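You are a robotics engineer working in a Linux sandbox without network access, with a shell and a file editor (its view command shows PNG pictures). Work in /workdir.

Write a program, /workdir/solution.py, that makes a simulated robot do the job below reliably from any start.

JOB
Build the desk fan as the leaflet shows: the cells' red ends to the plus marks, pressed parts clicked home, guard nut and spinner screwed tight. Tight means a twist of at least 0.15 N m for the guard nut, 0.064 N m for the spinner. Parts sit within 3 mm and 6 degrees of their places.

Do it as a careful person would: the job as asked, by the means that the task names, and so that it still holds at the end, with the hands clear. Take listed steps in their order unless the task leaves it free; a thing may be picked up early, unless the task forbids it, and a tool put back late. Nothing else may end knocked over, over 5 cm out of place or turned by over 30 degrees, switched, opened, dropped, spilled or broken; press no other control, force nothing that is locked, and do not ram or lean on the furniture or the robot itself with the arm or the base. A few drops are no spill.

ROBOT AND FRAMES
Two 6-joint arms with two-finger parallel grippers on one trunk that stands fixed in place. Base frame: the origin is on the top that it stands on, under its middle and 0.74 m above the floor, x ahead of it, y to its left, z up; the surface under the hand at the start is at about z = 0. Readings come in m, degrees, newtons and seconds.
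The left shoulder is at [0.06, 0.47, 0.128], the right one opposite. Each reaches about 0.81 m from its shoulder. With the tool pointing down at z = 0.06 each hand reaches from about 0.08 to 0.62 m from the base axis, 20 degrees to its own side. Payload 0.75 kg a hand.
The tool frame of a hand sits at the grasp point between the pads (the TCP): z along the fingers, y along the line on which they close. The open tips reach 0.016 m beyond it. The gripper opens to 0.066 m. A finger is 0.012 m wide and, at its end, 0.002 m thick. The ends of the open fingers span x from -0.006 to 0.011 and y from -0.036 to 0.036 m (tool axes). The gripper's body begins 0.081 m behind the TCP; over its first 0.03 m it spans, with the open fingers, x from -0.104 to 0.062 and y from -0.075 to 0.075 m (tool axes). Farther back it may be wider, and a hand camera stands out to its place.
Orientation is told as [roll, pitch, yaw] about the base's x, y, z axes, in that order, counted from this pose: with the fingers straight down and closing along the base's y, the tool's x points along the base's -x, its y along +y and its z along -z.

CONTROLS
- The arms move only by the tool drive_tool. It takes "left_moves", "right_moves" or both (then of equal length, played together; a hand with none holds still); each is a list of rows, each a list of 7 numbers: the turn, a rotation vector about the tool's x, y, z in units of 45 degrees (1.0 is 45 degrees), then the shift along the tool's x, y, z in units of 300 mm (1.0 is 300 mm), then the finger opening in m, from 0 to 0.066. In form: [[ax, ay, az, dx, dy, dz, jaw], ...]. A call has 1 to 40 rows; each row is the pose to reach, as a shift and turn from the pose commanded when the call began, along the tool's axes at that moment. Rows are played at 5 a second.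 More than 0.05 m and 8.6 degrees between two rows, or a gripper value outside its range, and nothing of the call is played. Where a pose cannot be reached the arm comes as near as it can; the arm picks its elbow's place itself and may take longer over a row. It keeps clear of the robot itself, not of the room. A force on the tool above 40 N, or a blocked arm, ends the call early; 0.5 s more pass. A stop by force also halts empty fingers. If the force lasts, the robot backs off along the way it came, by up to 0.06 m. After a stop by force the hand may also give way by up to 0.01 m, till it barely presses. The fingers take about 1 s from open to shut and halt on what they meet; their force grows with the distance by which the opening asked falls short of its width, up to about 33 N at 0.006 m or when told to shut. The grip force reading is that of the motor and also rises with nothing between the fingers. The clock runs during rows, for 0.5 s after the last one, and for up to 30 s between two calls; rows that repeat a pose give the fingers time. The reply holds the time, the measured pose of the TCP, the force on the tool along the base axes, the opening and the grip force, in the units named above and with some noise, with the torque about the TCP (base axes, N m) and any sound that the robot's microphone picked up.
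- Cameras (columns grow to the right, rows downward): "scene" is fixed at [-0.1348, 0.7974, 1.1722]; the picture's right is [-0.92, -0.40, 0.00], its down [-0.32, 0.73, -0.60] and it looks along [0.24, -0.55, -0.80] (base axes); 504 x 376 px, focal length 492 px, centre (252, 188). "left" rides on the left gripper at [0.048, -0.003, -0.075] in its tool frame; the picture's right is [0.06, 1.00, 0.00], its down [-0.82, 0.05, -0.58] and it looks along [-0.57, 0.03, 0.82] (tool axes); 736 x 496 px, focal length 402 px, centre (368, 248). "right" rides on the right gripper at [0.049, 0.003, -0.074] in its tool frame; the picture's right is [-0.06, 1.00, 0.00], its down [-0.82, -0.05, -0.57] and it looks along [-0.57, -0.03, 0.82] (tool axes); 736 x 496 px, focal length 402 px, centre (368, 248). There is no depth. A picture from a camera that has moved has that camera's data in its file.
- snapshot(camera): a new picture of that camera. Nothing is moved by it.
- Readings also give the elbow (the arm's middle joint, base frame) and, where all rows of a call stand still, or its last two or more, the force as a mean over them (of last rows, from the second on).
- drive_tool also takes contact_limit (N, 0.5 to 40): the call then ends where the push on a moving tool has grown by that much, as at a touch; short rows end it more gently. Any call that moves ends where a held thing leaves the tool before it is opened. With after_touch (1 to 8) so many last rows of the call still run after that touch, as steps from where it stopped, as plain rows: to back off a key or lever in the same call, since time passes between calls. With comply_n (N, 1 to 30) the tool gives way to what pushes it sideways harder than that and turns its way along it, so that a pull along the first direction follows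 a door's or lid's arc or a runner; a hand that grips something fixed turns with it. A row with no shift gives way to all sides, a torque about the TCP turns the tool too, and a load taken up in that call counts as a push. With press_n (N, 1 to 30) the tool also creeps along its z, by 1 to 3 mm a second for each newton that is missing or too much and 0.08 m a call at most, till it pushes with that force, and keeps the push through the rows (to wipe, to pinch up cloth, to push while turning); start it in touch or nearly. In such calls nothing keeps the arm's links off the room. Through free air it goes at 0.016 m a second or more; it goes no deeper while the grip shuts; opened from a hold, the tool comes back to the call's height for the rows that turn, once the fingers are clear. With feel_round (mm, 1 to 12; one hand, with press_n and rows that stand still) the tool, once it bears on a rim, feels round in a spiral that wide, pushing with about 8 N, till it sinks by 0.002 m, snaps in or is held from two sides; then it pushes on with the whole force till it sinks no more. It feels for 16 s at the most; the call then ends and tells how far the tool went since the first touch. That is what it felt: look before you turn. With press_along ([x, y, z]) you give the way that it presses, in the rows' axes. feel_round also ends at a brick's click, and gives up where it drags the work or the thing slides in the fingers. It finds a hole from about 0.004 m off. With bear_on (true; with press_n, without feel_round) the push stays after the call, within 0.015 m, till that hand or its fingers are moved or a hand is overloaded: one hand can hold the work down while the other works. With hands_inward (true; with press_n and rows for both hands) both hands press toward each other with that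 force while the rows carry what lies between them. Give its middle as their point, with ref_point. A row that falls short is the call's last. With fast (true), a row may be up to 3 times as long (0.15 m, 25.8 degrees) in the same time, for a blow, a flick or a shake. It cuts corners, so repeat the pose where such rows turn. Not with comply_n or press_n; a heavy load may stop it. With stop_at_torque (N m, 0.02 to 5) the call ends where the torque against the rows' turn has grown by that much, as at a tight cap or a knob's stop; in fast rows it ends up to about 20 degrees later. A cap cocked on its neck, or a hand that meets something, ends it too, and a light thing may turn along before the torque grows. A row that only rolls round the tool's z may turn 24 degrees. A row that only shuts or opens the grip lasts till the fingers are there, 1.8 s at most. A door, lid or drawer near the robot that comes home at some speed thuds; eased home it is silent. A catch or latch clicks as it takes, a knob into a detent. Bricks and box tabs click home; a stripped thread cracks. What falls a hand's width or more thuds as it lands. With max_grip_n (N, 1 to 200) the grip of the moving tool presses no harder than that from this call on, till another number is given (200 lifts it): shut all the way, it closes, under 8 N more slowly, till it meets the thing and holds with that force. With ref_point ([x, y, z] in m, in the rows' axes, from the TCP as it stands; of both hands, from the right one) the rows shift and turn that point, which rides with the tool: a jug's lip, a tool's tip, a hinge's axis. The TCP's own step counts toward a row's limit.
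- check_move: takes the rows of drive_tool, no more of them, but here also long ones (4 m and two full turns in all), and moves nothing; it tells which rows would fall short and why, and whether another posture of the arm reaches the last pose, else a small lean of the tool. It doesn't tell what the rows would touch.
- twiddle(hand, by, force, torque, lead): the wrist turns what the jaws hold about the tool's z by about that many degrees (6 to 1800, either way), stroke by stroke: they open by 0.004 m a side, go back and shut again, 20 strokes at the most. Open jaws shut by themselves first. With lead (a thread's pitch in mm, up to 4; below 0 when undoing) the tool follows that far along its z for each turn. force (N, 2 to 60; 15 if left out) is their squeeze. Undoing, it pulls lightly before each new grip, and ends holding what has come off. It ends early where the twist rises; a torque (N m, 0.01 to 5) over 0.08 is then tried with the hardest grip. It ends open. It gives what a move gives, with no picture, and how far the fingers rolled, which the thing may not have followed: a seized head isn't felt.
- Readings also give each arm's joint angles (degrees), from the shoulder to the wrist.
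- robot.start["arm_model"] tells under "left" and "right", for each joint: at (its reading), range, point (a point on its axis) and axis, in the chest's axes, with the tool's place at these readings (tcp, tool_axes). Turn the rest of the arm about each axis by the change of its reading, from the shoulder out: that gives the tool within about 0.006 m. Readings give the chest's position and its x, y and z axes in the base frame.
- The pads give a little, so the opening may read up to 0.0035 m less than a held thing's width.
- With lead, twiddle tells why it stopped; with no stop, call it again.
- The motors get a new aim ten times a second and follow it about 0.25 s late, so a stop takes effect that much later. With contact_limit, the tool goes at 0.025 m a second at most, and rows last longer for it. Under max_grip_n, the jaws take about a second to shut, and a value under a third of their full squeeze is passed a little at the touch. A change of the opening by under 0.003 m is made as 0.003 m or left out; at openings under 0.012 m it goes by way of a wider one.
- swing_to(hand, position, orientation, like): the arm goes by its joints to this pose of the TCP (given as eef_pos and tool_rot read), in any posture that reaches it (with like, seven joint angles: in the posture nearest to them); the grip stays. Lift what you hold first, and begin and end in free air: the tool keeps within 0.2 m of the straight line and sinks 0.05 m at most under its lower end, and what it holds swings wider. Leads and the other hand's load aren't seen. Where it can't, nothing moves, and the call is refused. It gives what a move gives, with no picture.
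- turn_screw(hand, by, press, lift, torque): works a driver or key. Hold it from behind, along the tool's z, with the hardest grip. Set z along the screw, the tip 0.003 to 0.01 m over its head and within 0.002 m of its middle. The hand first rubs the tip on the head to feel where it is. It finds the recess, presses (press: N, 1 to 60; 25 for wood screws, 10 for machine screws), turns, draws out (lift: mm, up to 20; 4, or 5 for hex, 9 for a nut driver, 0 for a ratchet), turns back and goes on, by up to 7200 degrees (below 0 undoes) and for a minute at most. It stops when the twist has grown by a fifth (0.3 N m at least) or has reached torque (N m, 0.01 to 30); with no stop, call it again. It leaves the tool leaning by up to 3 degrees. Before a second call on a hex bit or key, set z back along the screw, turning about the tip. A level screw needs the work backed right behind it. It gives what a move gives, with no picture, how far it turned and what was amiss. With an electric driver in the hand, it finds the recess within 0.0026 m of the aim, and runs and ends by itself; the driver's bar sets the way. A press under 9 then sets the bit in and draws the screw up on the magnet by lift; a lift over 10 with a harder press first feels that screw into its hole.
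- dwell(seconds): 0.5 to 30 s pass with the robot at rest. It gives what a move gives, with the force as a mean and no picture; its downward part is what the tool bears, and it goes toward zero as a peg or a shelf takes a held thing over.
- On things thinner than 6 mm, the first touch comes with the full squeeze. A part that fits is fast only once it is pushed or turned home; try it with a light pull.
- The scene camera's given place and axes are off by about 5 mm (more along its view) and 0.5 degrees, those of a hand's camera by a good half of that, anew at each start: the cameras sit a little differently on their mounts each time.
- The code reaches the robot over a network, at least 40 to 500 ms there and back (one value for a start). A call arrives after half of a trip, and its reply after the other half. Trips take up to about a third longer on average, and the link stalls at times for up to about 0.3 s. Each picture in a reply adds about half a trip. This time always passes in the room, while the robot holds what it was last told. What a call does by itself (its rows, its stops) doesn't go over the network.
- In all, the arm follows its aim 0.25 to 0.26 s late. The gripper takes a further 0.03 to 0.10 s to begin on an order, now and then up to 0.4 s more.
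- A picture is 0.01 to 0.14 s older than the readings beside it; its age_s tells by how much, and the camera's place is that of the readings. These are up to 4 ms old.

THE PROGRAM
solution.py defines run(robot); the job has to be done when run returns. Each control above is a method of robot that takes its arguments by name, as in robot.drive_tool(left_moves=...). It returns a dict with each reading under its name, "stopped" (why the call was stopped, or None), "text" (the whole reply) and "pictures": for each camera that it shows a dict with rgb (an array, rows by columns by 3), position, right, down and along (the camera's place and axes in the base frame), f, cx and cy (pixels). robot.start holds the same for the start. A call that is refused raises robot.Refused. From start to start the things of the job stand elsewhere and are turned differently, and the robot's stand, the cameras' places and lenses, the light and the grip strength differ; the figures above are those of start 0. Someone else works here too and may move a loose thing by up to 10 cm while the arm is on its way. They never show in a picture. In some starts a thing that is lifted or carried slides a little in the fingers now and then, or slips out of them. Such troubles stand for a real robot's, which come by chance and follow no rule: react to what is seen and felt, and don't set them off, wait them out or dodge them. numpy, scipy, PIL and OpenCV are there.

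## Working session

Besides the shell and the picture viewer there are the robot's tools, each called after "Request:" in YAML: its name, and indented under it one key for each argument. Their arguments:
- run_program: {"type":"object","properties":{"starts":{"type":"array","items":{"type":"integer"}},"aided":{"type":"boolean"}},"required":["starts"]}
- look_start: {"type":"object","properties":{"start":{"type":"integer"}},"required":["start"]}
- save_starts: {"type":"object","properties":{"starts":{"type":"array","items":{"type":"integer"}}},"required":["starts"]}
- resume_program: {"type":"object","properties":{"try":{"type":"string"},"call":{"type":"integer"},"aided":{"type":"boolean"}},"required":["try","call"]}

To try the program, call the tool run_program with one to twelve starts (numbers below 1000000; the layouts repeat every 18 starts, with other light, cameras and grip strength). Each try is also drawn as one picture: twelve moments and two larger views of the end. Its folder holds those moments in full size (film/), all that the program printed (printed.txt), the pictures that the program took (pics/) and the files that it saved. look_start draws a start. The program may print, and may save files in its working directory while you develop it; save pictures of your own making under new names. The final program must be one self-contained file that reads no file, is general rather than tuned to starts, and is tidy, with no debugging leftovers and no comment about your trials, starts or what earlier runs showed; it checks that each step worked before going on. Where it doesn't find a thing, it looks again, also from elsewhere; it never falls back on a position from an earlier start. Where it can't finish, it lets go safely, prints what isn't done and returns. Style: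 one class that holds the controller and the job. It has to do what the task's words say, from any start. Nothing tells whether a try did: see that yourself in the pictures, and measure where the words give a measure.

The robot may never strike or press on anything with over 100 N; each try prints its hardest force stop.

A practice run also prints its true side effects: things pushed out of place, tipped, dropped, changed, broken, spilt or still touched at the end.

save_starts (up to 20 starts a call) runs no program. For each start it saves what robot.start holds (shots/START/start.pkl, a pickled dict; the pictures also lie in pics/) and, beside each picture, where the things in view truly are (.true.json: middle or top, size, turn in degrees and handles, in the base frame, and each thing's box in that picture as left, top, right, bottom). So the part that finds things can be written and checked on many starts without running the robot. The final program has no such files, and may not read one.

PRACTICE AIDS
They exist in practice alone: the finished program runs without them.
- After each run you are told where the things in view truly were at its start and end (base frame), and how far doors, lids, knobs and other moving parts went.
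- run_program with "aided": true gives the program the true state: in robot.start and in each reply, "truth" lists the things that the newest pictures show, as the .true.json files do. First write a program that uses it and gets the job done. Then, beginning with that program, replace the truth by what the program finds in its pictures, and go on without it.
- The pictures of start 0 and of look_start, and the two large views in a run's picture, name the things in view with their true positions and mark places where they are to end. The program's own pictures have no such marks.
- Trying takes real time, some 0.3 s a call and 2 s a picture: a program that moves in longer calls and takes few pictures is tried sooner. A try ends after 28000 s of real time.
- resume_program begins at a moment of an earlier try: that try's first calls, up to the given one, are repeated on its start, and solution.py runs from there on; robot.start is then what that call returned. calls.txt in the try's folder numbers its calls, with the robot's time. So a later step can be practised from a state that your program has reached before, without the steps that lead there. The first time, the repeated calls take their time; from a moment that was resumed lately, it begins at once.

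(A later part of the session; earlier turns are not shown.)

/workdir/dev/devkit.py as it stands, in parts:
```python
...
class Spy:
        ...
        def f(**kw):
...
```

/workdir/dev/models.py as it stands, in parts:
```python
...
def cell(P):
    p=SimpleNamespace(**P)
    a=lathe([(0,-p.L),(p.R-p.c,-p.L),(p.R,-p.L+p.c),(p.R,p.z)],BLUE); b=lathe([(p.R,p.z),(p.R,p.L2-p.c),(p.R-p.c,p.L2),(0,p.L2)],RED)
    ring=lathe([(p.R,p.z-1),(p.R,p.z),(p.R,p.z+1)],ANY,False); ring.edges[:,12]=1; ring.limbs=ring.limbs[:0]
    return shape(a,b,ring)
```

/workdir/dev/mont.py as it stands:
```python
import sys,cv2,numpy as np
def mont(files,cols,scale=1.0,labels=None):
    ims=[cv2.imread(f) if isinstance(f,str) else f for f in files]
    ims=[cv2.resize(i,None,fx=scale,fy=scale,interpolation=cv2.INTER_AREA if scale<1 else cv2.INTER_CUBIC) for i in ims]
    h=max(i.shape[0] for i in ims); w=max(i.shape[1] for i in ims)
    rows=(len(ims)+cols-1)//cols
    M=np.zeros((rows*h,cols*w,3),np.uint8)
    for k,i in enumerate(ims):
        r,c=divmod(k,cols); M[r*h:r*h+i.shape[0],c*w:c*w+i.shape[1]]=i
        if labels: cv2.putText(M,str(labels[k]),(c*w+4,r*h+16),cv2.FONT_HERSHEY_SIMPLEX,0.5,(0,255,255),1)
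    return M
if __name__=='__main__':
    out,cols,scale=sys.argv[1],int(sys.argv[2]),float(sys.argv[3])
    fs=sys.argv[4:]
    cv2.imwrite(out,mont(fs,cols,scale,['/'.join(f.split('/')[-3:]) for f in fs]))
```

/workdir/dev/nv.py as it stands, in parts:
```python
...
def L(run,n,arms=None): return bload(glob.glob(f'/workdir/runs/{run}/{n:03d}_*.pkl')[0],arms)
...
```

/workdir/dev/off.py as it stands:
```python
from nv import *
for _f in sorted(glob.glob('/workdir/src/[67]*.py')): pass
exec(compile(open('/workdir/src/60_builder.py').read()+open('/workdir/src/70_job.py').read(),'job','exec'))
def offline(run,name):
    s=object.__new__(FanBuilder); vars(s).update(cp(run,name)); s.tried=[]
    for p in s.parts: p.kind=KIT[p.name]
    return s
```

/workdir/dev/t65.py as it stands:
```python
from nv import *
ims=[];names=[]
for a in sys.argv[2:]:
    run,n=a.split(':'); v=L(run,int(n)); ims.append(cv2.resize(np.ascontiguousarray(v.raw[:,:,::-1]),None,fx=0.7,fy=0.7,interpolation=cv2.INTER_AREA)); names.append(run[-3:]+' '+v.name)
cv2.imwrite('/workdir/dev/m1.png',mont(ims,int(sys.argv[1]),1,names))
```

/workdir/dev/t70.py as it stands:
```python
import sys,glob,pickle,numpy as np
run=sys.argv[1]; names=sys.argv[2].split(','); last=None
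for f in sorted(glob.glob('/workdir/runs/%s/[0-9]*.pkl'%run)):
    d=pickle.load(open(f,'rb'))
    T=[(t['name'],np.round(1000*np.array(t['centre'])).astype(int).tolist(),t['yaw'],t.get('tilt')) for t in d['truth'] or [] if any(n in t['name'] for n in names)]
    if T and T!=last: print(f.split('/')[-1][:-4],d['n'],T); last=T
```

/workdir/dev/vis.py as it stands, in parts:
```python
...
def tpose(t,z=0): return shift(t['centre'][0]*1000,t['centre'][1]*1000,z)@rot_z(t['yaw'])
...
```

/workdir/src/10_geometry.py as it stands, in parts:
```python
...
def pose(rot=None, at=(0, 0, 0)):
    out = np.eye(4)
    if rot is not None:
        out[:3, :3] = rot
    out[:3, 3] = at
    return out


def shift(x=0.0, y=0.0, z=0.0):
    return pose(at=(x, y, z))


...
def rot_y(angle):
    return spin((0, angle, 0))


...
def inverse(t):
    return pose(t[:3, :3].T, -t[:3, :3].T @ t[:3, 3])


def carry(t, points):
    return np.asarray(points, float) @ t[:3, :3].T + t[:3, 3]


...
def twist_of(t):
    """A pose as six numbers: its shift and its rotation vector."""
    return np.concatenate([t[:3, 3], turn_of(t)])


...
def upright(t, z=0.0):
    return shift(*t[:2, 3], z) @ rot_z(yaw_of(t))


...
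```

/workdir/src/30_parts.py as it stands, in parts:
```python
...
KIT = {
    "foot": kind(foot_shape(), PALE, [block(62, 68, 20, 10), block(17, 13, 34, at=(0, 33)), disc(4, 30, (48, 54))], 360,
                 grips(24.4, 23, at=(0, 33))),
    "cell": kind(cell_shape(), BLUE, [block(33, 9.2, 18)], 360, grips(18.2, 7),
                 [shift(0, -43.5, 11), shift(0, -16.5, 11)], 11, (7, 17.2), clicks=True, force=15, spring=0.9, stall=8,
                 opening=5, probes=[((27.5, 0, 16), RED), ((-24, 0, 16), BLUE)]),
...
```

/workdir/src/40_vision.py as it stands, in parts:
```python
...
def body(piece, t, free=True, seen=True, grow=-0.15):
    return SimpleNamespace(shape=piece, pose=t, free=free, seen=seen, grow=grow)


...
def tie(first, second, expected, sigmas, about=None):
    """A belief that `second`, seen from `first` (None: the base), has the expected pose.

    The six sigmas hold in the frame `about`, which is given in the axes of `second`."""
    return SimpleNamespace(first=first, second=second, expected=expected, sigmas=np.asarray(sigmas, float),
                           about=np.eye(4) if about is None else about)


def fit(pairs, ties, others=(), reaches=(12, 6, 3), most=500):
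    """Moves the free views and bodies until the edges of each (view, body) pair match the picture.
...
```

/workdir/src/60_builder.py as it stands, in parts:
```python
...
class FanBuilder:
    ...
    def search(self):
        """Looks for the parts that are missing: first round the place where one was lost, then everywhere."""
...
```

Request:
resume_program:
  try: "030_start279"
  call: 93
  aided: true

```text
start 279: the program ran to its end; ended at 616 s after 317 calls; force stops 0; side effects: df cell1 is still touched; picture: runs/031_start279/film.png
truly, at the start (base frame, m): weighted foot middle [0.365, 0.026, 0.017], turned -98.0 degrees; back guard middle [0.465, 0.205, 0.022], turned -90.0 degrees; three-blade propeller middle [0.561, 0.434, 0.01], turned 77.0 degrees; front guard middle [0.437, -0.183, 0.021], turned -92.0 degrees; long cell middle [0.299, 0.409, 0.009], turned 176.0 degrees; long cell middle [0.351, 0.261, 0.009], turned 179.0 degrees; battery lid middle [0.217, 0.074, 0.009], turned 4.0 degrees; speed knob middle [0.224, 0.145, 0.007], turned 136.0 degrees; yoke middle [0.224, -0.126, 0.029], turned -4.0 degrees; motor pod middle [0.376, -0.458, 0.044], turned -30.0 degrees; guard nut middle [0.536, -0.329, 0.006], turned 59.0 degrees; spinner middle [0.307, -0.192, 0.008], turned -138.0 degrees; rim clip middle [0.302, -0.323, 0.007], turned -129.0 degrees; rim clip middle [0.49, -0.053, 0.007], turned 107.0 degrees; centre cap middle [0.444, -0.328, 0.005], turned -131.0 degrees; yoke rest middle [0.325, -0.115, 0.006], turned -90.0 degrees
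truly, at the end (base frame, m): weighted foot middle [0.236, 0.038, 0.017], turned 180.0 degrees; back guard middle [0.465, 0.205, 0.022], turned -90.0 degrees; three-blade propeller middle [0.561, 0.434, 0.01], turned 77.0 degrees; front guard middle [0.437, -0.183, 0.021], turned -92.0 degrees; long cell middle [0.299, 0.409, 0.009], turned 176.0 degrees; long cell middle [0.236, 0.084, 0.056], turned 179.0 degrees; battery lid middle [0.115, 0.159, 0.009], turned 5.0 degrees; speed knob middle [0.224, 0.145, 0.007], turned 136.0 degrees; yoke middle [0.224, -0.126, 0.029], turned -4.0 degrees; motor pod middle [0.376, -0.458, 0.044], turned -30.0 degrees; guard nut middle [0.536, -0.329, 0.006], turned 59.0 degrees; spinner middle [0.307, -0.192, 0.008], turned -138.0 degrees; rim clip middle [0.302, -0.323, 0.007], turned -129.0 degrees; centre cap middle [0.444, -0.328, 0.005], turned -131.0 degrees; long cell rest middle [0.325, 0.155, 0.004], turned -90.0 degrees; yoke rest middle [0.325, -0.115, 0.006], turned -90.0 degrees
```

```bash
cd /workdir; grep -E "PROBE|snap|SETB" runs/031_start279/dev.txt | cut -c1-330
```

```text
[143 t281 r52 p38] PROBE -3.5 0 11.0(-4.4,0.5|-2) 10.7(-3.7,1.2|3) 10.7(-3.6,0.0|-0) 10.6(-3.8,0.6|2) truth [ -5. -43.  31.] [0.236, 0.038, 0.017] 180.0
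[155 t295 r64 p40] PROBE -2.5 0 10.6(-2.5,-0.4|0) 10.4(-2.0,-0.1|1) 10.4(-2.2,0.1|-3) truth [ -3. -44.  30.] [0.236, 0.038, 0.017] 180.0
[175 t319 r84 p42] PROBE -1.5 0 13.1(-1.2,1.6|-3) 13.3(-1.3,0.1|-4) 13.4(-1.9,1.2|0) truth [ -2. -43.  35.] [0.236, 0.038, 0.017] 180.0
[215 t370 r123 p44] PROBE -0.5 0 13.3(-1.0,0.8|-1) 12.5(-0.9,0.3|-1) 12.4(-1.0,1.3|1) 11.6(-1.5,1.0|-1) 10.2(0.1,0.4|-2) 9.0(-0.7,1.4|-0) 6.8(0.0,-0.4|-2) 5.1(-0.3,0.3|0) 4.6(-0.5,0.6|1) 4.2(-0.6,0.9|3) 3.3(-0.1,0.6|-1) 3.3(-0.2,0.7|5) 3.6(-0.2,0.6|4) truth [  0. -44.  25.] [0.236, 0.038, 0.017] 180.0
[240 t402 r147 p46] PROBE 0.5 0 13.1(-0.2,0.5|-2) 12.4(0.4,0.6|1) 10.8(0.2,-0.1|-0) 9.7(-0.2,0.7|-0) 9.1(-0.6,-0.4|-0) 8.3(0.6,0.3|0) 8.4(-0.1,-0.3|1) 8.2(0.3,-0.7|-1) truth [  0. -44.  30.] [0.236, 0.038, 0.017] 180.0
[259 t425 r165 p48] PROBE 1.5 0 10.9(0.7,0.5|-3) 8.3(1.1,-1.1|-2) 7.9(0.6,1.4|1) 8.1(1.2,0.2|-1) truth [  2. -43.  30.] [0.236, 0.038, 0.017] 180.0
[287 t460 r192 p50] PROBE 2.5 0 11.4(2.1,0.5|-2) 10.1(2.2,1.1|-0) 8.1(2.1,-0.8|-1) 7.9(2.6,0.0|-1) 7.3(1.0,0.4|-2) 7.1(0.9,0.6|-1) 6.9(0.8,0.7|1) truth [  1. -44.  28.] [0.236, 0.038, 0.017] 180.0
[318 t499 r222 p52] PROBE 3.5 0 13.5(3.3,0.9|-1) 13.2(3.6,-0.8|-1) 12.4(3.2,0.8|0) 10.5(3.7,-0.3|-0) 9.6(2.9,0.8|-1) 8.0(3.9,0.3|-2) 8.0(3.5,0.9|-2) 7.4(3.5,0.3|-2) 7.2(3.1,0.7|-1) 7.0(3.2,1.2|0) truth [  3. -43.  29.] [0.236, 0.038, 0.017] 180.0
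[346 t534 r250 p54] PROBE 4.5 0 11.2(4.6,0.4|-3) 10.3(3.9,1.6|-1) 8.1(4.3,-0.8|-1) 6.3(5.3,0.5|-3) 5.5(4.7,0.9|4) 5.5(4.6,0.7|2) 5.5(4.6,0.6|2) truth [  5. -43.  28.] [0.236, 0.038, 0.017] 180.0
[385 t584 r287 p56] PROBE 0.5 2 11.7(0.2,3.8|0) 11.7(0.7,1.7|0) 10.5(0.8,2.5|-3) 10.3(0.3,2.6|0) 9.9(-0.8,3.4|1) 9.0(0.6,2.8|-2) 7.2(0.4,2.6|-1) 6.2(0.1,1.5|-3) 5.7(0.2,3.8|-2) 5.1(-0.1,1.6|-2) 4.7(-0.1,1.8|2) 4.7(-0.1,1.8|2) truth [  0. -42.  26.] [0.236, 0.038, 0.017] 180.0
[408 t612 r309 p58] PROBE 0.5 -2 13.9(-0.6,-0.9|-2) 13.3(1.5,-1.7|-2) 13.5(-0.1,-1.3|-2) 13.2(0.0,-0.4|0) truth [  0. -46.  35.] [0.236, 0.038, 0.017] 180.0
```

```bash
cd /workdir/dev; cat > t72.py <<'E'
from nv import *
for a in sys.argv[1:]:
    run,n=a.split(':'); v=L(run,int(n)); T=v.d['truth']; ft=[t for t in T if t['name']=='weighted foot'][0]
    for c in T:
        if c['name']=='long cell' and c['centre'][2]>0.015: print(a,carry(inverse(tpose(ft)),1000*np.array(c['centre'])),{k:x for k,x in c.items() if k not in('name','centre','box')},'cam',carry(inverse(tpose(ft)),v.pose[:3,3]))
E
OMP_NUM_THREADS=1 python t72.py 030_start275:36 030_start275:37 030_start281:31 030_start281:32 030_start281:40 030_start281:41 029_start252:37 029_start252:38 029_start252:39 029_start253:40 029_start253:41 029_start261:36 029_start261:45 | cut -c1-330; python t65.py 3 030_start275:37 030_start281:32 030_start281:41 029_start252:39 029_start252:40 029_start253:41
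```

```text
030_start275:36 [  1. -44.  40.] {'size': [0.065, 0.018, 0.018], 'yaw': -179.0, 'tilt': 6, 'foot_top_z': [0.03, 0.05]} cam [-50.12 -46.35 130.75]
030_start275:37 [  0. -44.  24.] {'size': [0.065, 0.018, 0.018], 'yaw': 179.0, 'tilt': 9, 'foot_top_z': [0.01, 0.037]} cam [-53.33 -41.27 111.08]
030_start281:31 [  1. -44.  38.] {'size': [0.065, 0.018, 0.018], 'yaw': 0.0, 'tilt': 0, 'foot_top_z': [0.029, 0.047]} cam [-43.08 -47.98 127.35]
030_start281:32 [ -0.75 -43.1   24.  ] {'size': [0.065, 0.018, 0.018], 'yaw': -2.0, 'tilt': 9, 'foot_top_z': [0.01, 0.038]} cam [-44.91 -47.49 109.02]
030_start281:40 [ 14.23 -42.31  38.  ] {'size': [0.065, 0.018, 0.018], 'yaw': -4.0, 'tilt': 1, 'foot_top_z': [0.029, 0.047]} cam [-30.68 -46.76 127.84]
030_start281:41 [  7.06 -43.61  25.  ] {'size': [0.065, 0.018, 0.018], 'yaw': -4.0, 'tilt': 13, 'foot_top_z': [0.009, 0.041]} cam [-40.48 -46.57 107.78]
029_start252:37 [ -1.28 -15.98  37.  ] {'size': [0.065, 0.018, 0.018], 'yaw': -179.0, 'tilt': 0, 'foot_top_z': [0.028, 0.046]} cam [ 45.72 -12.08 131.11]
029_start252:37 [ -0.75 -42.99  20.  ] {'size': [0.065, 0.018, 0.018], 'yaw': -179.0, 'tilt': 1, 'foot_top_z': [0.01, 0.029]} cam [ 45.72 -12.08 131.11]
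029_start252:38 [ -0.28 -16.    24.  ] {'size': [0.065, 0.018, 0.018], 'yaw': -179.0, 'tilt': 9, 'foot_top_z': [0.01, 0.038]} cam [ 47.18 -11.89 111.34]
029_start252:38 [ -0.75 -42.99  20.  ] {'size': [0.065, 0.018, 0.018], 'yaw': -179.0, 'tilt': 1, 'foot_top_z': [0.01, 0.029]} cam [ 47.18 -11.89 111.34]
029_start252:39 [ -0.28 -16.    25.  ] {'size': [0.065, 0.018, 0.018], 'yaw': -177.0, 'tilt': 16, 'foot_top_z': [0.009, 0.04]} cam [ 47.54 -13.28 149.38]
029_start252:39 [ -0.75 -42.99  20.  ] {'size': [0.065, 0.018, 0.018], 'yaw': -179.0, 'tilt': 1, 'foot_top_z': [0.01, 0.029]} cam [ 47.54 -13.28 149.38]
029_start253:40 [  0. -42.  24.] {'size': [0.065, 0.018, 0.018], 'yaw': -178.0, 'tilt': 48, 'foot_top_z': [0.006, 0.041]} cam [-40.61 -40.94 103.46]
029_start253:41 [  0. -43.  25.] {'size': [0.065, 0.018, 0.018], 'yaw': -177.0, 'tilt': 38, 'foot_top_z': [0.008, 0.042]} cam [-40.03 -39.78 149.66]
029_start261:36 [  0. -43.  25.] {'size': [0.065, 0.018, 0.018], 'yaw': 179.0, 'tilt': 8, 'foot_top_z': [0.011, 0.038]} cam [ 40.96 -42.68 111.51]
029_start261:45 [  0. -43.  24.] {'size': [0.065, 0.018, 0.018], 'yaw': 180.0, 'tilt': 8, 'foot_top_z': [0.011, 0.038]} cam [ 41.09 -42.74 110.73]
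```

View /workdir/dev/m1.png

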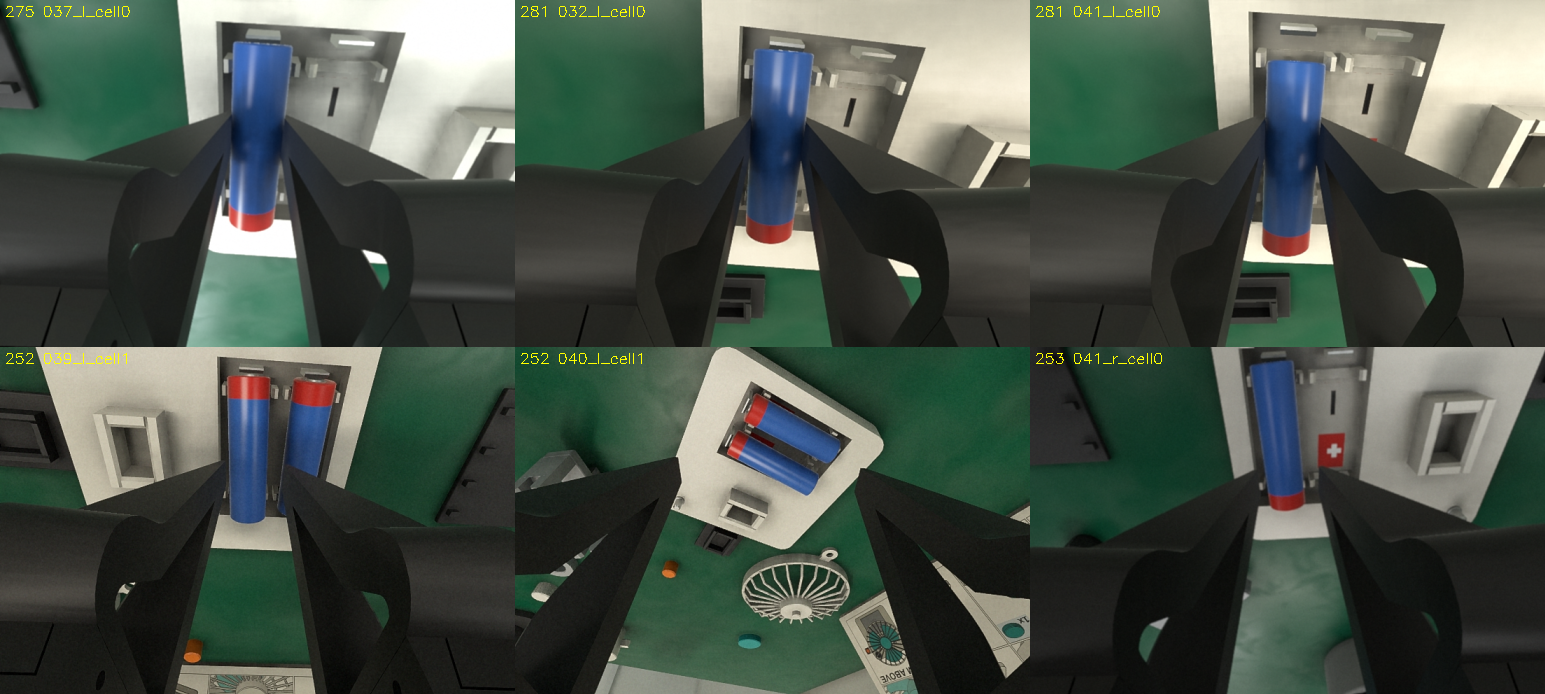

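```bash
cd /workdir/dev; grep -n "def draw" -A14 vis.py | head -30; cat > t73.py <<'E'
from nv import *
ims=[];names=[]
for a in sys.argv[1:]:
    run,n=a.split(':'); v=L(run,int(n)); T=v.d['truth']; ft=[t for t in T if t['name']=='weighted foot'][0]
    F=tpose(ft); F[2,3]=0; bel=[p for p in v.d['parts'] if p[0]=='foot'][0][2]
    foot=body(KIT['foot'].shape,bel.copy()); v.free=False
    q=fit([(v,foot)],[tie(None,foot,upright(bel),(8,8,2,.3,.3,4))],reaches=(25,18,12,8,5,3))[0]
    c=max([t for t in T if t['name']=='long cell'],key=lambda t:t['centre'][2]); rel=carry(inverse(F),1000*np.array(c['centre']))
    out=[]
    for s in (1,-1):
        t=foot.pose@shift(*rel)@rot_y(9*s)@shift(0,0,-9); cell=body(KIT['cell'].shape,t)
        r=fit([(v,cell)],[tie(None,cell,t,(1,1,.7,1,1,2),shift(0,0,9))],[foot],reaches=(8,5,3))[0]
        out.append('%s high: %.2f/%d %s'%('minus' if s>0 else 'plus',r.share,r.count,twist_of(inverse(t@shift(0,0,9))@cell.pose@shift(0,0,9)).round(1)))
    print(a,'foot %.2f'%q.share,'cam%+d'%np.sign(carry(inverse(F),v.pose[:3,3])[0]),*out)
E
OMP_NUM_THREADS=1 python t73.py 030_start275:37 030_start281:32 029_start252:38 029_start253:40 029_start261:36 029_start261:45
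```

```text
13:def draw(v,bodies,others=(),scale=2,crop=None,gamma=0.8,most=1500,img=None):
14-    im=(255*((v.raw if img is None else img)[...,::-1]/255.)**gamma).astype(np.uint8)
15-    S=[measure(v,b,list(bodies)+list(others),3,most) for b in bodies]
16-    S=[s for s in S if s is not None]
17-    if crop=='auto' and S:
18-        P=np.vstack([s.pixels for s in S]); lo=np.maximum(P.min(0)-12,0).astype(int); hi=(P.max(0)+12).astype(int); crop=(lo[0],lo[1],hi[0],hi[1])
19-    if crop is None or crop=='auto': crop=(0,0,im.shape[1],im.shape[0])
20-    im=im[crop[1]:crop[3],crop[0]:crop[2]]
21-    if scale>20: scale=scale/max(im.shape[:2])
22-    im=cv2.resize(im,None,fx=scale,fy=scale,interpolation=cv2.INTER_CUBIC)
23-    for s in S:
24-        g,w=misfit(s,1.0)
25-        for p,ww in zip(s.pixels,w):
26-            q=((p-crop[:2]+0.5)*scale-0.5)*16
27-            cv2.circle(im,(int(q[0]),int(q[1])),14,(255,0,255) if ww>0.3 else (0,220,255),-1,cv2.LINE_AA,4)
030_start275:37 foot 0.70 cam-1 minus high: 0.33/212 [-0.1 -0.3 -0.  -0.1 -0.2  0.6] plus high: 0.81/158 [-0.6 -0.  -0.7 -0.3  0.2 -0.6]
030_start281:32 foot 0.18 cam-1 minus high: 0.05/199 [-0.4 -0.2 -0.2 -0.   0.1  0.5] plus high: 0.07/201 [-0.2 -0.4 -0.2  0.  -0.1  1.1]
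029_start252:38 foot 0.64 cam+1 minus high: 0.99/147 [ 1.1 -0.8 -0.3 -0.4  0.2  0.1] plus high: 0.40/206 [ 0.5 -0.3  0.3  0.1  0.9  1.3]
029_start253:40 foot 0.71 cam-1 minus high: 0.37/213 [-0.1  0.5  0.1  0.  -0.3 -0.1] plus high: 0.69/157 [-0.4 -0.4 -0.1 -0.1  0.6  2.3]
029_start261:36 foot 0.73 cam+1 minus high: 0.95/154 [ 0.7 -0.2 -0.7 -0.  -0.8 -1.3] plus high: 0.42/210 [-0.1  0.6  0.2  0.   0.7  0.3]
029_start261:45 foot 0.73 cam+1 minus high: 0.97/154 [ 0.6 -0.4 -0.1 -0.  -0.5 -0.5] plus high: 0.41/213 [ 0.  -0.6 -0.  -0.   0.5 -1.5]
```

```bash
cd /workdir/dev
grep -A14 "===== cell1" ../runs/030_start278/dev.txt | cut -c1-200; python t70.py 030_start278 "long cell" | tail -6 | cut -c1-250; python t65.py 2 030_start278:37 030_start278:38 030_start278:39 030_start278:40
```

```text
[139 t270 r428 p36] ===== cell1
[140 t270 r428 p36] choose cell [ 94.2 350.7   0. ] left lean 20 gap 38 score 7.0 q [-70. -11. 149.  -2.  62.  -4.]
[143 t281 r435 p37]   sight cell 1.00 1.00 195  [1.8 0.8 0.1]
[145 t283 r437 p38]   sight cell 1.00 1.00 198  [ 0.1 -0.1  0.1]
[153 t292 r445 p39]   held 0.97 154 [ -1.4   0.    1.7   0.1 -26.   -0.1] gap 16.5
   SETBACK the cell has tipped in the fingers
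[153 t292 r445 p39] RECOVER after the cell has tipped in the fingers
   SETBACK the cell has tipped in the fingers
[154 t295 r447 p39] RECOVER after the cell has tipped in the fingers
   SETBACK the cell has tipped in the fingers
[155 t296 r448 p39] RECOVER after the cell has tipped in the fingers
   SETBACK the cell has tipped in the fingers
[156 t298 r449 p39] RECOVER after the cell has tipped in the fingers
   SETBACK the cell has tipped in the fingers
[157 t299 r450 p39] RECOVER after the cell has tipped in the fingers
035_r_cell0 112 [('long cell', [252, 76, 46], 180.0, 1), ('long cell', [96, 349, 9], 115.0, 0), ('long cell rest', [275, 205, 4], -90.0, 0)]
036_r_cell0 121 [('long cell', [253, 77, 41], 180.0, 1), ('long cell', [96, 349, 9], 115.0, 0), ('long cell rest', [275, 205, 4], -90.0, 0)]
037_l_cell1 143 [('long cell', [259, 76, 19], 179.0, 2), ('long cell', [96, 349, 9], 115.0, 0), ('long cell rest', [275, 205, 4], -90.0, 0)]
039_l_cell1 153 [('long cell', [259, 76, 19], 179.0, 2), ('long cell', [98, 348, 42], 116.0, 28), ('long cell rest', [275, 205, 4], -90.0, 0)]
040_l_cell1 161 [('long cell', [259, 76, 19], 179.0, 2), ('long cell', [144, 236, 29], 115.0, 41), ('long cell rest', [275, 205, 4], -90.0, 0)]
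041_l_cell1 171 [('long cell', [259, 76, 19], 179.0, 2), ('long cell', [143, 236, 9], 115.0, 0), ('long cell rest', [275, 205, 4], -90.0, 0)]
```

View /workdir/dev/m1.png

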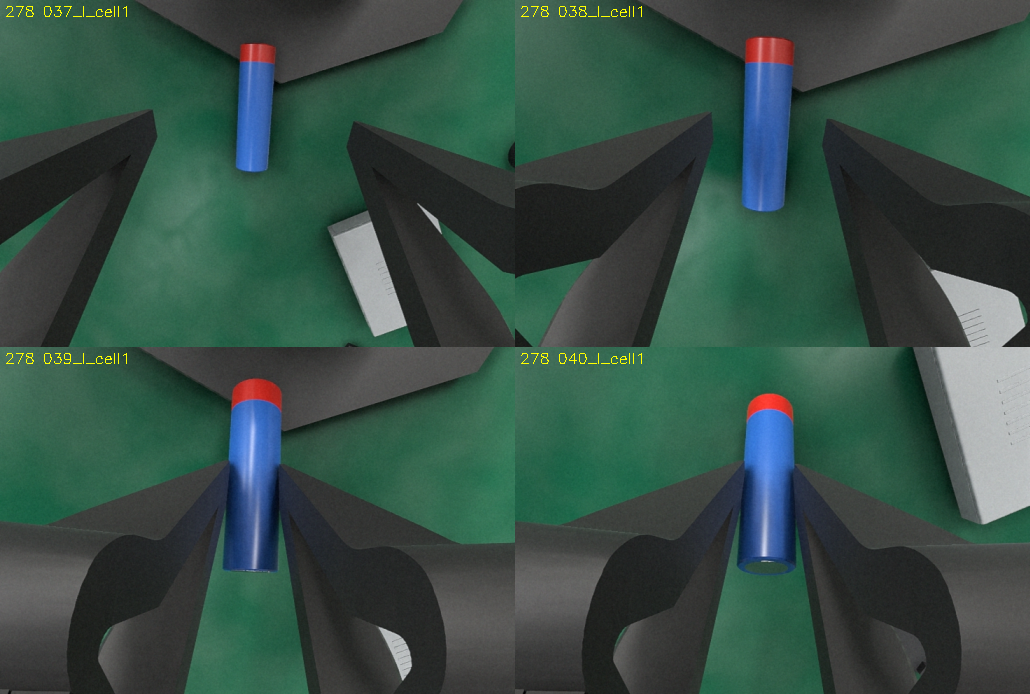

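```bash
cd /workdir/runs; for d in 030_start283 030_start286; do echo "== $d"; awk '/===== place_foot/,/===== cell0/' $d/dev.txt | grep -vE "sight foot" | cut -c1-200 | head -40; done; cat ../dev/t66.py
```

```text
== 030_start283
[28 t55 r255 p12] ===== place_foot
[28 t55 r256 p12] site [240.   5.] 180.0 ['cell']
[28 t55 r257 p12] choose cell [202.2  -7.1   0. ] left lean 0 gap 38 score 13.6 q [-73.  36.  77.   0.  68. -36.]
[31 t96 r275 p13]   sight cell 0.98 0.98 173  [-1.8 -0.5 -0. ]
[33 t98 r278 p14]   sight cell 0.90 0.89 248  [ 0.   0.3 -0. ]
[40 t106 r284 p15]   held 0.85 202 [-0.1 -0.   0.9 -0.   0.1  0. ] gap 16.5
[42 t109 r288 p16]   held 0.89 202 [-0. -0. -0. -0.  0. -0.] gap 16.5
[50 t119 r296 p17]   sight cell 0.84 0.90 248  [-0.4  0.7  0.1]
[50 t119 r296 p17] choose foot [406.7  23.5   0. ] right lean 30 gap 44 score 6.0 q [ 47.  42.  67.  23.  48. -47.]
[62 t140 r313 p20]   held 0.94 500 [ 0.8 -0.2  0.6  0.  -1.7 -0. ] gap 24.1
   #63 drive_tool {'stopped': 'stopped in row 5 (right hand): the force on the tool passed its limit at 40 N (the readings are from after the stop); the commanded pose is now the measured one'}
   SETBACK the right arm was held up on its way
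[65 t144 r317 p20] RECOVER after the right arm was held up on its way
   #66 drive_tool {'stopped': 'stopped in row 8 (right hand): the force on the tool passed its limit at 40 N (the readings are from after the stop); the commanded pose is now the measured one'}
   SETBACK the right arm was held up on its way
   #69 drive_tool {'stopped': 'stopped in row 5 (right hand): the force on the tool passed its limit at 40 N (the readings are from after the stop); the commanded pose is now the measured one'}
   SETBACK the right arm was held up on its way
[71 t154 r325 p20] RECOVER after the right arm was held up on its way
[74 t164 r334 p21]   held 0.88 500 [-0.7 -0.1  0.   0.4 -8.8 -0.1] gap 24.1
[98 t220 r378 p30] calib [ 0.1  0.1 -0.  -1.8 -2.1  4.1 -0.3  0.6 -1.  -0.1 -0.2 -0.1] [ 1.4  1.1 -1.  -5.7  0.5 -1.7 -1.6 -1.4 -3.8 -0.  -0.2  0. ] 2.89
[98 t220 r378 p30]   truth foot [0.237, 0.042] -180.0 []
[98 t220 r378 p30] ===== cell0
== 030_start286
[28 t62 r245 p12] ===== place_foot
[28 t62 r248 p12] site [220.  -5.] 180.0 ['lid']
[28 t62 r252 p12] choose lid [176.2  -6.2   0. ] right lean 0 gap 66 score 8.8 q [76. 31. 84.  0. 65. 70.]
[30 t100 r269 p13]   sight lid 1.00 1.00 201  [-0.4  0.3  0. ]
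[32 t102 r271 p14]   sight lid 1.00 1.00 209  [ 0.1 -0.1 -0. ]
[44 t120 r283 p15]   held 1.00 183 [-0.4  0.   1.7 -0.1 -0.2  0.2] gap 58.1
[46 t127 r291 p16]   held 1.00 183 [-0.  -0.   0.  -0.  -0.1 -0. ] gap 58.1
[56 t142 r303 p17]   sight lid 1.00 1.00 211  [ 0.1  0.3 -0.1]
[56 t142 r303 p17] choose foot [439.8   1.9   0. ] left lean 40 gap 44 score 2.8 q [-38.  45.  65. -42.  52.  76.]
[71 t167 r320 p19]   sink 10 [-0.5  0.3  1.1]
[75 t173 r326 p20]   held 0.89 500 [ 0.2  0.   0.  -0.3 -0.7 -0.1] gap 24.2
   #76 drive_tool {'stopped': 'stopped in row 6 (left hand): the force on the tool passed its limit at 40 N (the readings are from after the stop); the commanded pose is now the measured one'}
   SETBACK the left arm was held up on its way
[78 t178 r330 p20] RECOVER after the left arm was held up on its way
   #79 drive_tool {'stopped': 'stopped in row 8 (left hand): the force on the tool passed its limit at 40 N (the readings are from after the stop); the commanded pose is now the measured one'}
   SETBACK the left arm was held up on its way
   #82 drive_tool {'stopped': 'stopped in row 7 (left hand): the force on the tool passed its limit at 40 N (the readings are from after the stop); the commanded pose is now the measured one'}
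   SETBACK the left arm was held up on its way
[84 t189 r339 p20] RECOVER after the left arm was held up on its way
[87 t198 r349 p21]   held 0.89 490 [-0.2  0.1  0.  -0.9 -3.   0.5] gap 24.2
   SETBACK the foot is not on the site
[114 t267 r402 p30] RECOVER after the foot is not on the site
[119 t280 r411 p31] stock ['foot'] [('foot', array([178.,  36.,   0.]))]
[119 t280 r411 p31] choose foot [177.5  36.4   0. ] left lean 0 gap 44 score 13.2 q [-76.  31.  82.   0.  67. -75.]
[135 t305 r432 p34]   held 0.92 450 [-0.4 -0.1  0.9  0.3 -0.1 -0.1] gap 24.2
[137 t310 r437 p35]   held 0.92 450 [ 0.  0.  0.  0. -0. -0.] gap 24.2
[162 t375 r482 p44] calib [ 0.1 -0.3  0.3 -0.6  0.7 -0.9 -0.8  0.9  3.   0.  -0.3  0. ] [ 0.6  0.3 -0.4 -1.9  1.5 -1.9  1.4  1.9 -0.1 -0.1 -0.1 -0. ] 4.59
[162 t375 r482 p44]   truth foot [0.224, 0.028] -180.0 []
[162 t375 r482 p44] ===== cell0
from off import *
log=pickle.load(open(f'/workdir/runs/{sys.argv[1]}/log.pkl','rb')); h=sys.argv[2]; a,b=int(sys.argv[3]),int(sys.argv[4])
prev=None
for n,name,kw,r in log:
    if a<=n<=b and h+'_eef_pos' in r:
        t=toolpose(r,h); q=solve(h,t); rows=np.array(kw.get(h+'_moves',[[0]*7]))
        print(n,name[:5],len(rows),'rows z',(rows[:5,5]*300).round(0),'p',t[:3,3].round(0),'q',q.round(1),'F',r[h+'_ft_force'],str(r['stopped'])[11:17] if r['stopped'] else '')
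```

```bash
cd /workdir/dev; OMP_NUM_THREADS=1 python t66.py 030_start283 right 58 80 | cut -c1-200; OMP_NUM_THREADS=1 python t66.py 030_start286 left 72 100 | cut -c1-200; python t70.py 030_start286 foot | head -12; awk '/===== place_foot/,/===== cell0/' ../runs/030_start286/dev.txt | sed -n 20,45p | cut -c1-150
```

```text
58 drive 3 rows z [9. 9. 1.] p [442.  12.  52.] q [ 45.   41.2  67.4  28.6  48.3 -45.4] F [4.5, 3.4, -0.5] 
59 drive 2 rows z [0. 0.] p [442.  13.  52.] q [ 45.1  41.2  67.4  28.5  48.2 -45.3] F [-3.7, -2.5, -0.1] 
60 drive 2 rows z [0. 0.] p [442.  13.  52.] q [ 45.1  41.2  67.4  28.5  48.2 -45.3] F [-3.1, -1.9, 0.2] 
61 drive 9 rows z [-11. -15. -22. -28. -35.] p [434.   5.  54.] q [ 45.1  40.5  67.3  26.7  51.9 -43.2] F [14.0, 15.0, -11.1] 
63 drive 38 rows z [ -0.  -9. -20. -32. -44.] p [427.  -3.  54.] q [ 45.   39.7  68.2  25.9  53.9 -43.1] F [-9.2, -9.0, -1.3] row 5 
64 swing 1 rows z [0] p [428.  -3.  54.] q [ 45.   39.7  68.2  25.9  53.9 -43.2] F [-0.8, 0.3, -9.4] 
65 drive 5 rows z [0. 0. 0. 0. 0.] p [427.  -3.  55.] q [ 45.   39.6  68.3  25.9  54.1 -43.2] F [-1.1, -0.9, -8.9] 
66 drive 8 rows z [-12. -18. -26. -33. -37.] p [421. -10.  55.] q [ 45.   39.3  68.2  25.   57.  -42.3] F [-1.4, -1.9, -1.7] row 8 
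67 swing 1 rows z [0] p [421. -10.  55.] q [ 45.   39.3  68.1  24.9  57.  -42.6] F [10.2, 9.1, -7.2] 
68 drive 5 rows z [0. 0. 0. 0. 0.] p [421. -10.  55.] q [ 45.   39.3  68.2  24.9  57.  -42.6] F [11.9, 11.1, -6.6] 
69 drive 37 rows z [-12. -22. -36. -50. -64.] p [414. -20.  55.] q [ 44.8  38.6  68.8  24.1  59.9 -41.9] F [2.3, 1.6, -1.7] row 5 
70 swing 1 rows z [0] p [414. -20.  55.] q [ 44.7  38.6  68.9  24.1  59.7 -42.4] F [7.1, 7.7, -7.5] 
71 drive 5 rows z [0. 0. 0. 0. 0.] p [414. -20.  55.] q [ 44.7  38.6  68.9  24.1  59.8 -42.4] F [5.9, 6.0, -9.0] 
72 drive 8 rows z [-13. -18. -26. -33. -38.] p [409. -25.  83.] q [ 44.6  35.8  68.3  23.5  63.5 -41.3] F [0.1, 0.8, -9.9] 
73 drive 35 rows z [-12. -24. -38. -52. -61.] p [227.   1.  71.] q [ 78.9  28.2  83.  -24.   64.5  94.3] F [1.2, 7.1, -3.1] 
75 drive 7 rows z [10. 15. 23. 28. 30.] p [233.  -2.  47.] q [ 75.1  30.6  82.1 -15.4  63.4  86.9] F [-1.9, -4.3, -7.3] 
76 drive 3 rows z [11. 11.  3.] p [232.  -0.  44.] q [ 75.3  31.   82.  -15.3  63.   87.5] F [-2.4, -12.4, -8.0] 
77 drive 3 rows z [15. 15.  4.] p [232.   1.  42.] q [ 75.2  31.1  82.3 -15.2  62.1  87.5] F [-1.1, -6.1, -6.1] 
78 drive 5 rows z [3. 6. 8. 8. 8.] p [232.   1.  41.] q [ 75.3  31.1  82.3 -15.2  62.1  87.6] F [0.5, 1.9, -0.3] 
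79 drive 2 rows z [0. 0.] p [232.   0.  42.] q [ 75.3  31.1  82.3 -15.2  62.3  87.5] F [-2.9, -9.8, -1.1] 
80 drive 7 rows z [-26. -36. -50. -60. -65.] p [232.   2.  91.] q [ 75.2  27.7  78.1 -14.4  69.   84.8] F [0.9, 7.5, -1.3] 
72 drive 2 rows z [0. 0.] p [476.   7.  42.] q [-38.5  45.1  65.1 -41.4  51.1  77. ] F [4.8, -4.8, 0.6] 
73 drive 2 rows z [0. 0.] p [476.   7.  42.] q [-38.6  45.   65.1 -41.2  51.   76.8] F [3.9, -3.8, -0.2] 
74 drive 9 rows z [-10. -15. -21. -28. -34.] p [472.  16.  45.] q [-38.3  44.4  64.5 -38.6  54.6  74. ] F [11.3, -10.4, -13.4] 
76 drive 32 rows z [  3.  -5. -17. -31. -39.] p [466.  23.  45.] q [-38.1  44.1  64.4 -36.8  57.4  71.7] F [0.6, 0.5, -2.1] row 6 
77 swing 1 rows z [0] p [467.  23.  44.] q [-38.1  44.2  64.4 -36.8  57.4  71.9] F [9.8, -8.1, -7.5] 
78 drive 5 rows z [0. 0. 0. 0. 0.] p [466.  24.  45.] q [-38.1  44.1  64.4 -36.8  57.4  71.9] F [9.2, -7.0, -7.8] 
79 drive 8 rows z [-11. -16. -22. -30. -35.] p [464.  29.  47.] q [-38.   44.   63.5 -34.9  60.2  69.8] F [-9.8, 7.2, -4.1] row 8 
80 swing 1 rows z [0] p [464.  29.  47.] q [-38.   44.   63.6 -34.9  60.1  70. ] F [10.7, -6.0, -6.7] 
81 drive 5 rows z [0. 0. 0. 0. 0.] p [464.  30.  47.] q [-38.   43.9  63.6 -34.7  60.1  69.9] F [8.4, -6.1, -7.1] 
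82 drive 31 rows z [-12. -19. -34. -46. -54.] p [456.  40.  52.] q [-37.7  43.4  62.8 -32.7  65.   66.8] F [-3.7, 3.0, -3.2] row 7 
83 swing 1 rows z [0] p [456.  41.  52.] q [-37.7  43.3  62.9 -32.5  64.9  66.8] F [7.5, -4.9, -7.2] 
84 drive 5 rows z [0. 0. 0. 0. 0.] p [456.  41.  52.] q [-37.7  43.3  62.8 -32.5  65.   66.9] F [7.0, -4.3, -7.4] 
85 drive 8 rows z [-11. -18. -25. -31. -36.] p [454.  45.  79.] q [-37.6  40.7  62.3 -31.5  67.8  64.8] F [7.5, -5.5, -8.4] 
86 drive 27 rows z [-16. -27.  -6.  -2.   3.] p [231.  -9.  73.] q [-58.2  48.4  51.7 -32.8  99.7 123.3] F [-6.7, 12.4, -6.8] 
88 drive 4 rows z [19. 29. 29. 19.] p [230.  -7.  48.] q [-59.1  49.3  53.7 -30.   96.8 123.4] F [7.3, -12.1, -4.8] 
89 drive 3 rows z [12. 12.  3.] p [229.  -7.  46.] q [-59.2  49.2  54.5 -29.9  96.2 123.4] F [-7.4, 12.7, -9.2] 
90 drive 3 rows z [8. 8. 0.] p [231.  -8.  46.] q [-59.1  49.2  54.2 -29.9  95.9 123.4] F [-8.1, 13.7, -6.2] 
91 drive 3 rows z [11. 11.  3.] p [230.  -7.  44.] q [-59.1  49.5  54.2 -29.9  96.2 123.4] F [-3.6, 5.8, -5.7] 
92 drive 3 rows z [ 8.  8. -0.] p [230.  -8.  43.] q [-59.1  49.7  54.1 -29.9  96.  123.6] F [3.5, -6.1, -4.0] 
93 drive 3 rows z [14. 14.  4.] p [230.  -7.  40.] q [-59.1  49.8  54.4 -29.9  95.8 123.6] F [-8.8, 15.0, -6.3] 
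94 drive 5 rows z [3. 5. 8. 8. 8.] p [230.  -7.  40.] q [-59.1  49.8  54.5 -29.9  95.7 123.6] F [5.6, -7.3, 4.6] 
95 drive 2 rows z [0. 0.] p [230.  -7.  40.] q [-59.1  49.8  54.5 -29.9  95.7 123.7] F [2.7, -4.0, -0.4] 
96 drive 7 rows z [-23. -31. -43. -51. -55.] p [228.  -8.  88.] q [-59.1  47.2  50.3 -31.1 101.6 119.4] F [8.1, -12.2, -1.5] 
98 drive 21 rows z [-5. -4. -3. -2. -1.] p [204.  65.  98.] q [-70.6  10.7 102.3   0.6  55.6   0.7] F [3.8, -8.3, 1.3] 
100 drive 17 rows z [-6. -5. -5. -5. -4.] p [200.  54. 100.] q [-66.6   7.9 108.4 -15.4  44.4 -74.3] F [0.9, 0.8, 0.1] 
001_l_survey 5 [('weighted foot', [444, 2, 17], -93.0, 0)]
020_l_place_foot 75 [('weighted foot', [439, 12, 21], -93.0, 2)]
021_l_place_foot 87 [('weighted foot', [224, 26, 49], -180.0, 3)]
022_l_place_foot 97 [('weighted foot', [224, 29, 17], -180.0, 0)]
027_r_place_foot 108 [('weighted foot', [181, 37, 17], 180.0, 0)]
034_l_place_foot 135 [('weighted foot', [180, 41, 42], 180.0, 1)]
035_l_place_foot 137 [('weighted foot', [223, 28, 45], -180.0, 0)]
036_l_place_foot 145 [('weighted foot', [224, 28, 17], -180.0, 0)]
051_l_cell1 211 [('weighted foot', [224, 29, 17], -180.0, 0)]
069_r_yoke0 353 [('weighted foot', [224, 29, 17], 180.0, 0)]
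092_r_nut0 527 [('weighted foot', [224, 28, 17], -180.0, 0)]
094_r_nut0 548 [('weighted foot', [224, 28, 17], 180.0, 0)]
   SETBACK the left arm was held up on its way
[84 t189 r339 p20] RECOVER after the left arm was held up on its way
[87 t198 r349 p21]   held 0.89 490 [-0.2  0.1  0.  -0.9 -3.   0.5] gap 24.2
[97 t213 r363 p22]   sight foot 0.95 0.94 500  [0.5 0.2 0.1]
[99 t219 r367 p23]   sight foot 0.95 0.94 500  [-0.7 -0.2 -0.1]
[101 t224 r371 p24]   sight foot 0.95 0.93 500  [-0.8 -0.6 -0.1]
[103 t228 r374 p25]   sight foot 0.98 0.96 500  [-1.3 -0.9 -0.1]
[105 t238 r380 p26]   sight foot 0.97 0.96 500  [-0.6 -0.4 -0.1]
[108 t248 r388 p27]   sight foot 0.29 0.28 500 BAD [ 2.3 -8.9 -0.5]
[110 t253 r392 p28]   sight foot 0.26 0.27 500 BAD [ 3.6 -9.1 -0.3]
[112 t258 r395 p29]   sight foot 0.26 0.33 500 BAD [ 1.8 -9.1 -0.1]
[114 t267 r402 p30]   sight foot 0.27 0.31 500 BAD [-2.8 -9.1  0.3]
   SETBACK the foot is not on the site
[114 t267 r402 p30] RECOVER after the foot is not on the site
[119 t280 r411 p31] stock ['foot'] [('foot', array([178.,  36.,   0.]))]
[119 t280 r411 p31] choose foot [177.5  36.4   0. ] left lean 0 gap 44 score 13.2 q [-76.  31.  82.   0.  67. -75.]
[121 t285 r415 p32]   sight foot 0.99 0.99 500  [-0.4  0.2 -0.1]
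[123 t288 r417 p33]   sight foot 0.96 0.96 500  [-0.  0.  0.]
[135 t305 r432 p34]   held 0.92 450 [-0.4 -0.1  0.9  0.3 -0.1 -0.1] gap 24.2
[137 t310 r437 p35]   held 0.92 450 [ 0.  0.  0.  0. -0. -0.] gap 24.2
[145 t323 r448 p36]   sight foot 0.98 0.96 500  [-0.1 -0.4  0. ]
[147 t327 r451 p37]   sight foot 0.95 0.92 500  [0.5 0.3 0.1]
[149 t332 r454 p38]   sight foot 0.97 0.94 500  [ 0.  -0.1  0. ]
[151 t337 r457 p39]   sight foot 0.96 0.94 500  [-0.2 -0.   0.1]
[153 t346 r463 p40]   sight foot 0.97 0.96 500  [ 0.2 -0.3  0. ]
[156 t356 r470 p41]   sight foot 0.97 0.96 500  [ 0.9 -0.9  0.1]
```

```bash
cd /workdir/runs; cat > ../dev/pushes.py <<'E'
import sys,glob,re,collections
out=collections.defaultdict(list)
for d in sorted(sum([glob.glob('/workdir/runs/%s*'%r) for r in sys.argv[1].split(',')],[])):
    tag=None; cur=[]
    def flush():
        global cur
        if cur: out[tag].append(d[-3:]+' '+' '.join(cur)); cur=[]
    for l in open(d+'/dev.txt'):
        m=re.search(r'===== (\S+)',l)
        if m: flush(); tag=m.group(1).rstrip('01')
        m=re.search(r'push ([lr]) (\S+) \[ *(\S+) +(\S+) +([^ \]]+) *\]',l)
        if m: cur.append('%s%.0f:%.1f(%.1f)'%(m.group(1)*(not cur),float(m.group(2)),float(m.group(5)),(float(m.group(3))**2+float(m.group(4))**2)**.5))
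        for w in ('snap','pop','stopped','thud','] press ','] pinch '):
            if w in l: cur.append(w.strip('] ').upper())
        if 'SETBACK' in l and cur: cur.append('!'+' '.join(l.split()[-3:])); flush()
    flush()
for k,v in out.items():
    if len(sys.argv)<3 or k in sys.argv[2:]: print(k); [print('  ',x[:200]) for x in v]
E
python ../dev/pushes.py 030 lid knob yoke pod backguard nut propeller spinner frontguard clip cap | grep -v "   275"
```

```text
lid
   271 l3:0.3(0.2) 7:-0.9(0.2) SNAP 11:-2.3(0.2)
   277 l3:1.2(0.4) 7:0.9(0.4) SNAP 11:0.2(0.4)
   279 l3:0.8(0.4) SNAP 7:-0.2(0.1)
   281 l3:0.1(0.6) SNAP 7:-0.7(0.3)
   283 l3:-0.0(0.5) SNAP 7:-1.0(0.3)
   286 r3:-0.1(0.8) SNAP 7:-1.5(0.5)
knob
   271 l3:0.4(0.4) 3:-0.9(0.3) 7:-1.3(0.4) SNAP 11:-2.3(0.6)
   277 l3:0.2(0.2) 7:0.0(0.3) 11:0.0(0.4) SNAP 15:-0.9(0.5)
   279 l3:0.2(0.2) SNAP 7:-1.0(0.3)
   281 l3:-0.1(0.4) 7:-0.1(0.3) 11:-0.1(0.3) SNAP 15:-1.1(0.3)
   283 l3:0.4(0.2) 7:0.2(0.1) SNAP 11:-0.6(0.6)
   286 l3:5.3(0.2) 7:-0.2(0.1) SNAP 7:-0.9(0.4)
yoke
   271 r3:-1.4(0.5) 3:-1.5(0.4) 7:-1.6(0.4) 11:-1.7(0.6) SNAP 15:-2.7(0.1)
   277 r3:0.2(0.1) 7:0.1(0.2) 11:0.1(0.4) 15:0.0(0.4) SNAP 19:-1.0(0.2)
   279 r3:-0.2(0.3) 7:-0.3(0.4) 11:-0.3(0.4) 15:-0.4(0.5) SNAP 19:-1.4(0.4)
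   281 r3:0.1(0.2) 7:-0.2(0.1) 11:-0.2(0.2) SNAP 15:-0.9(0.4)
   283 r3:-0.9(0.4) 7:-1.3(0.5) 11:-1.3(0.5) SNAP 15:-2.4(0.4)
   286 r3:7.5(0.8) 3:5.4(0.8) 3:3.4(0.8) 3:1.1(0.9) 3:-0.4(0.8) 3:-0.7(0.8) 7:-0.8(0.9) 11:-0.9(0.9) 15:-1.0(0.9) SNAP 19:-2.0(0.4)
pod
   271 r3:-0.6(0.5) 3:-0.7(0.4) 7:-0.8(0.1) 11:-0.9(0.1) 15:-1.0(0.2) SNAP 19:-1.9(0.4)
   277 r3:2.6(0.6) 7:0.8(0.7) 7:0.7(0.6) 11:0.6(0.7) 15:0.6(0.7) 19:0.5(0.8) SNAP 23:-0.7(0.8)
   279 r3:9.0(1.0) 3:6.5(1.0) 3:3.5(1.1) 3:0.7(0.7) 3:0.4(0.5) 7:0.3(0.5) 11:0.1(0.2) 15:0.0(0.2) SNAP 19:-0.8(0.3)
   281 r3:0.7(0.3) 7:0.7(0.3) 11:0.6(0.4) 15:0.6(0.4) 19:0.5(0.4) SNAP 23:-0.5(0.7)
   283 r3:-0.3(0.4) 7:-0.8(0.2) 11:-1.1(0.4) SNAP 15:-1.6(0.4)
   286 r3:-0.2(0.6) 7:-0.2(0.5) 11:-0.3(0.5) 15:-0.5(0.2) SNAP 19:-1.3(0.3)
backguard
   271 l3:-2.4(1.2) 3:-4.3(1.6)
   277 l3:0.0(0.5)
   279 l3:0.3(1.1) 3:-1.3(1.3) 3:-1.6(1.1)
   281 l3:-1.0(1.3) 3:-1.4(1.5)
   283 l3:-1.1(1.0) 3:-1.5(1.2)
   286 l3:-1.0(0.4) 3:-1.4(0.5)
nut
   271 r3:6.7(0.3) STOPPED
   277 r3:7.6(0.2) STOPPED
   279 r3:7.5(0.3) 3:7.4(0.2) STOPPED
   281 r3:7.8(0.5) STOPPED
   283 r3:6.9(0.2) STOPPED
   286 r3:6.6(0.4) STOPPED
propeller
   271 l3:1.3(0.4)
   277 l3:0.7(0.4)
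   279 l3:0.3(0.3)
   281 l3:0.2(0.2)
   283 l3:0.2(0.9) 3:-0.0(0.6)
   286 l3:0.5(1.2)
spinner
   271 r3:4.3(0.1) STOPPED
   277 r3:5.4(0.4) STOPPED
   279 r3:5.3(0.4) STOPPED
   281 r3:5.4(0.1) STOPPED
   283 r3:4.4(0.0) STOPPED
   286 r3:4.7(0.5) STOPPED
frontguard
   271 r3:-0.1(0.6)
   277 r3:0.7(0.1)
   279 r3:13.3(0.9) !not go in
   279 r3:0.1(0.1)
   281 r3:0.3(0.2)
   283 r3:-0.5(0.5)
   286 r3:-0.1(0.1)
clip
   271 r3:0.1(0.3) PINCH SNAP
   271 r3:1.2(0.8) PINCH SNAP
   277 r3:1.7(0.6) PINCH SNAP
   277 r3:4.9(0.9) 3:2.4(0.4) 3:2.2(0.2) PINCH SNAP
   279 r3:2.6(1.2) PINCH SNAP
   279 r3:1.8(0.1) PINCH SNAP
   281 r3:2.0(0.2) PINCH SNAP
   281 r3:1.2(0.3) PINCH SNAP
   283 r3:1.5(0.5) PINCH SNAP
   283 r3:1.5(0.4) 3:1.4(0.5) PINCH SNAP
   286 r3:1.1(0.3) PINCH SNAP
   286 r3:1.4(0.5) PINCH SNAP
cap
   271 r3:1.1(0.6) 7:0.9(0.5) SNAP 11:0.0(0.4)
   277 r3:5.1(0.4) 7:2.2(0.8) SNAP 7:1.3(0.6)
   279 r3:2.1(0.4) SNAP 7:1.4(0.5)
   281 SNAP 3:1.3(0.4)
   283 SNAP 3:0.5(0.5)
   286 r3:2.1(0.4) SNAP 7:1.0(0.4)
```

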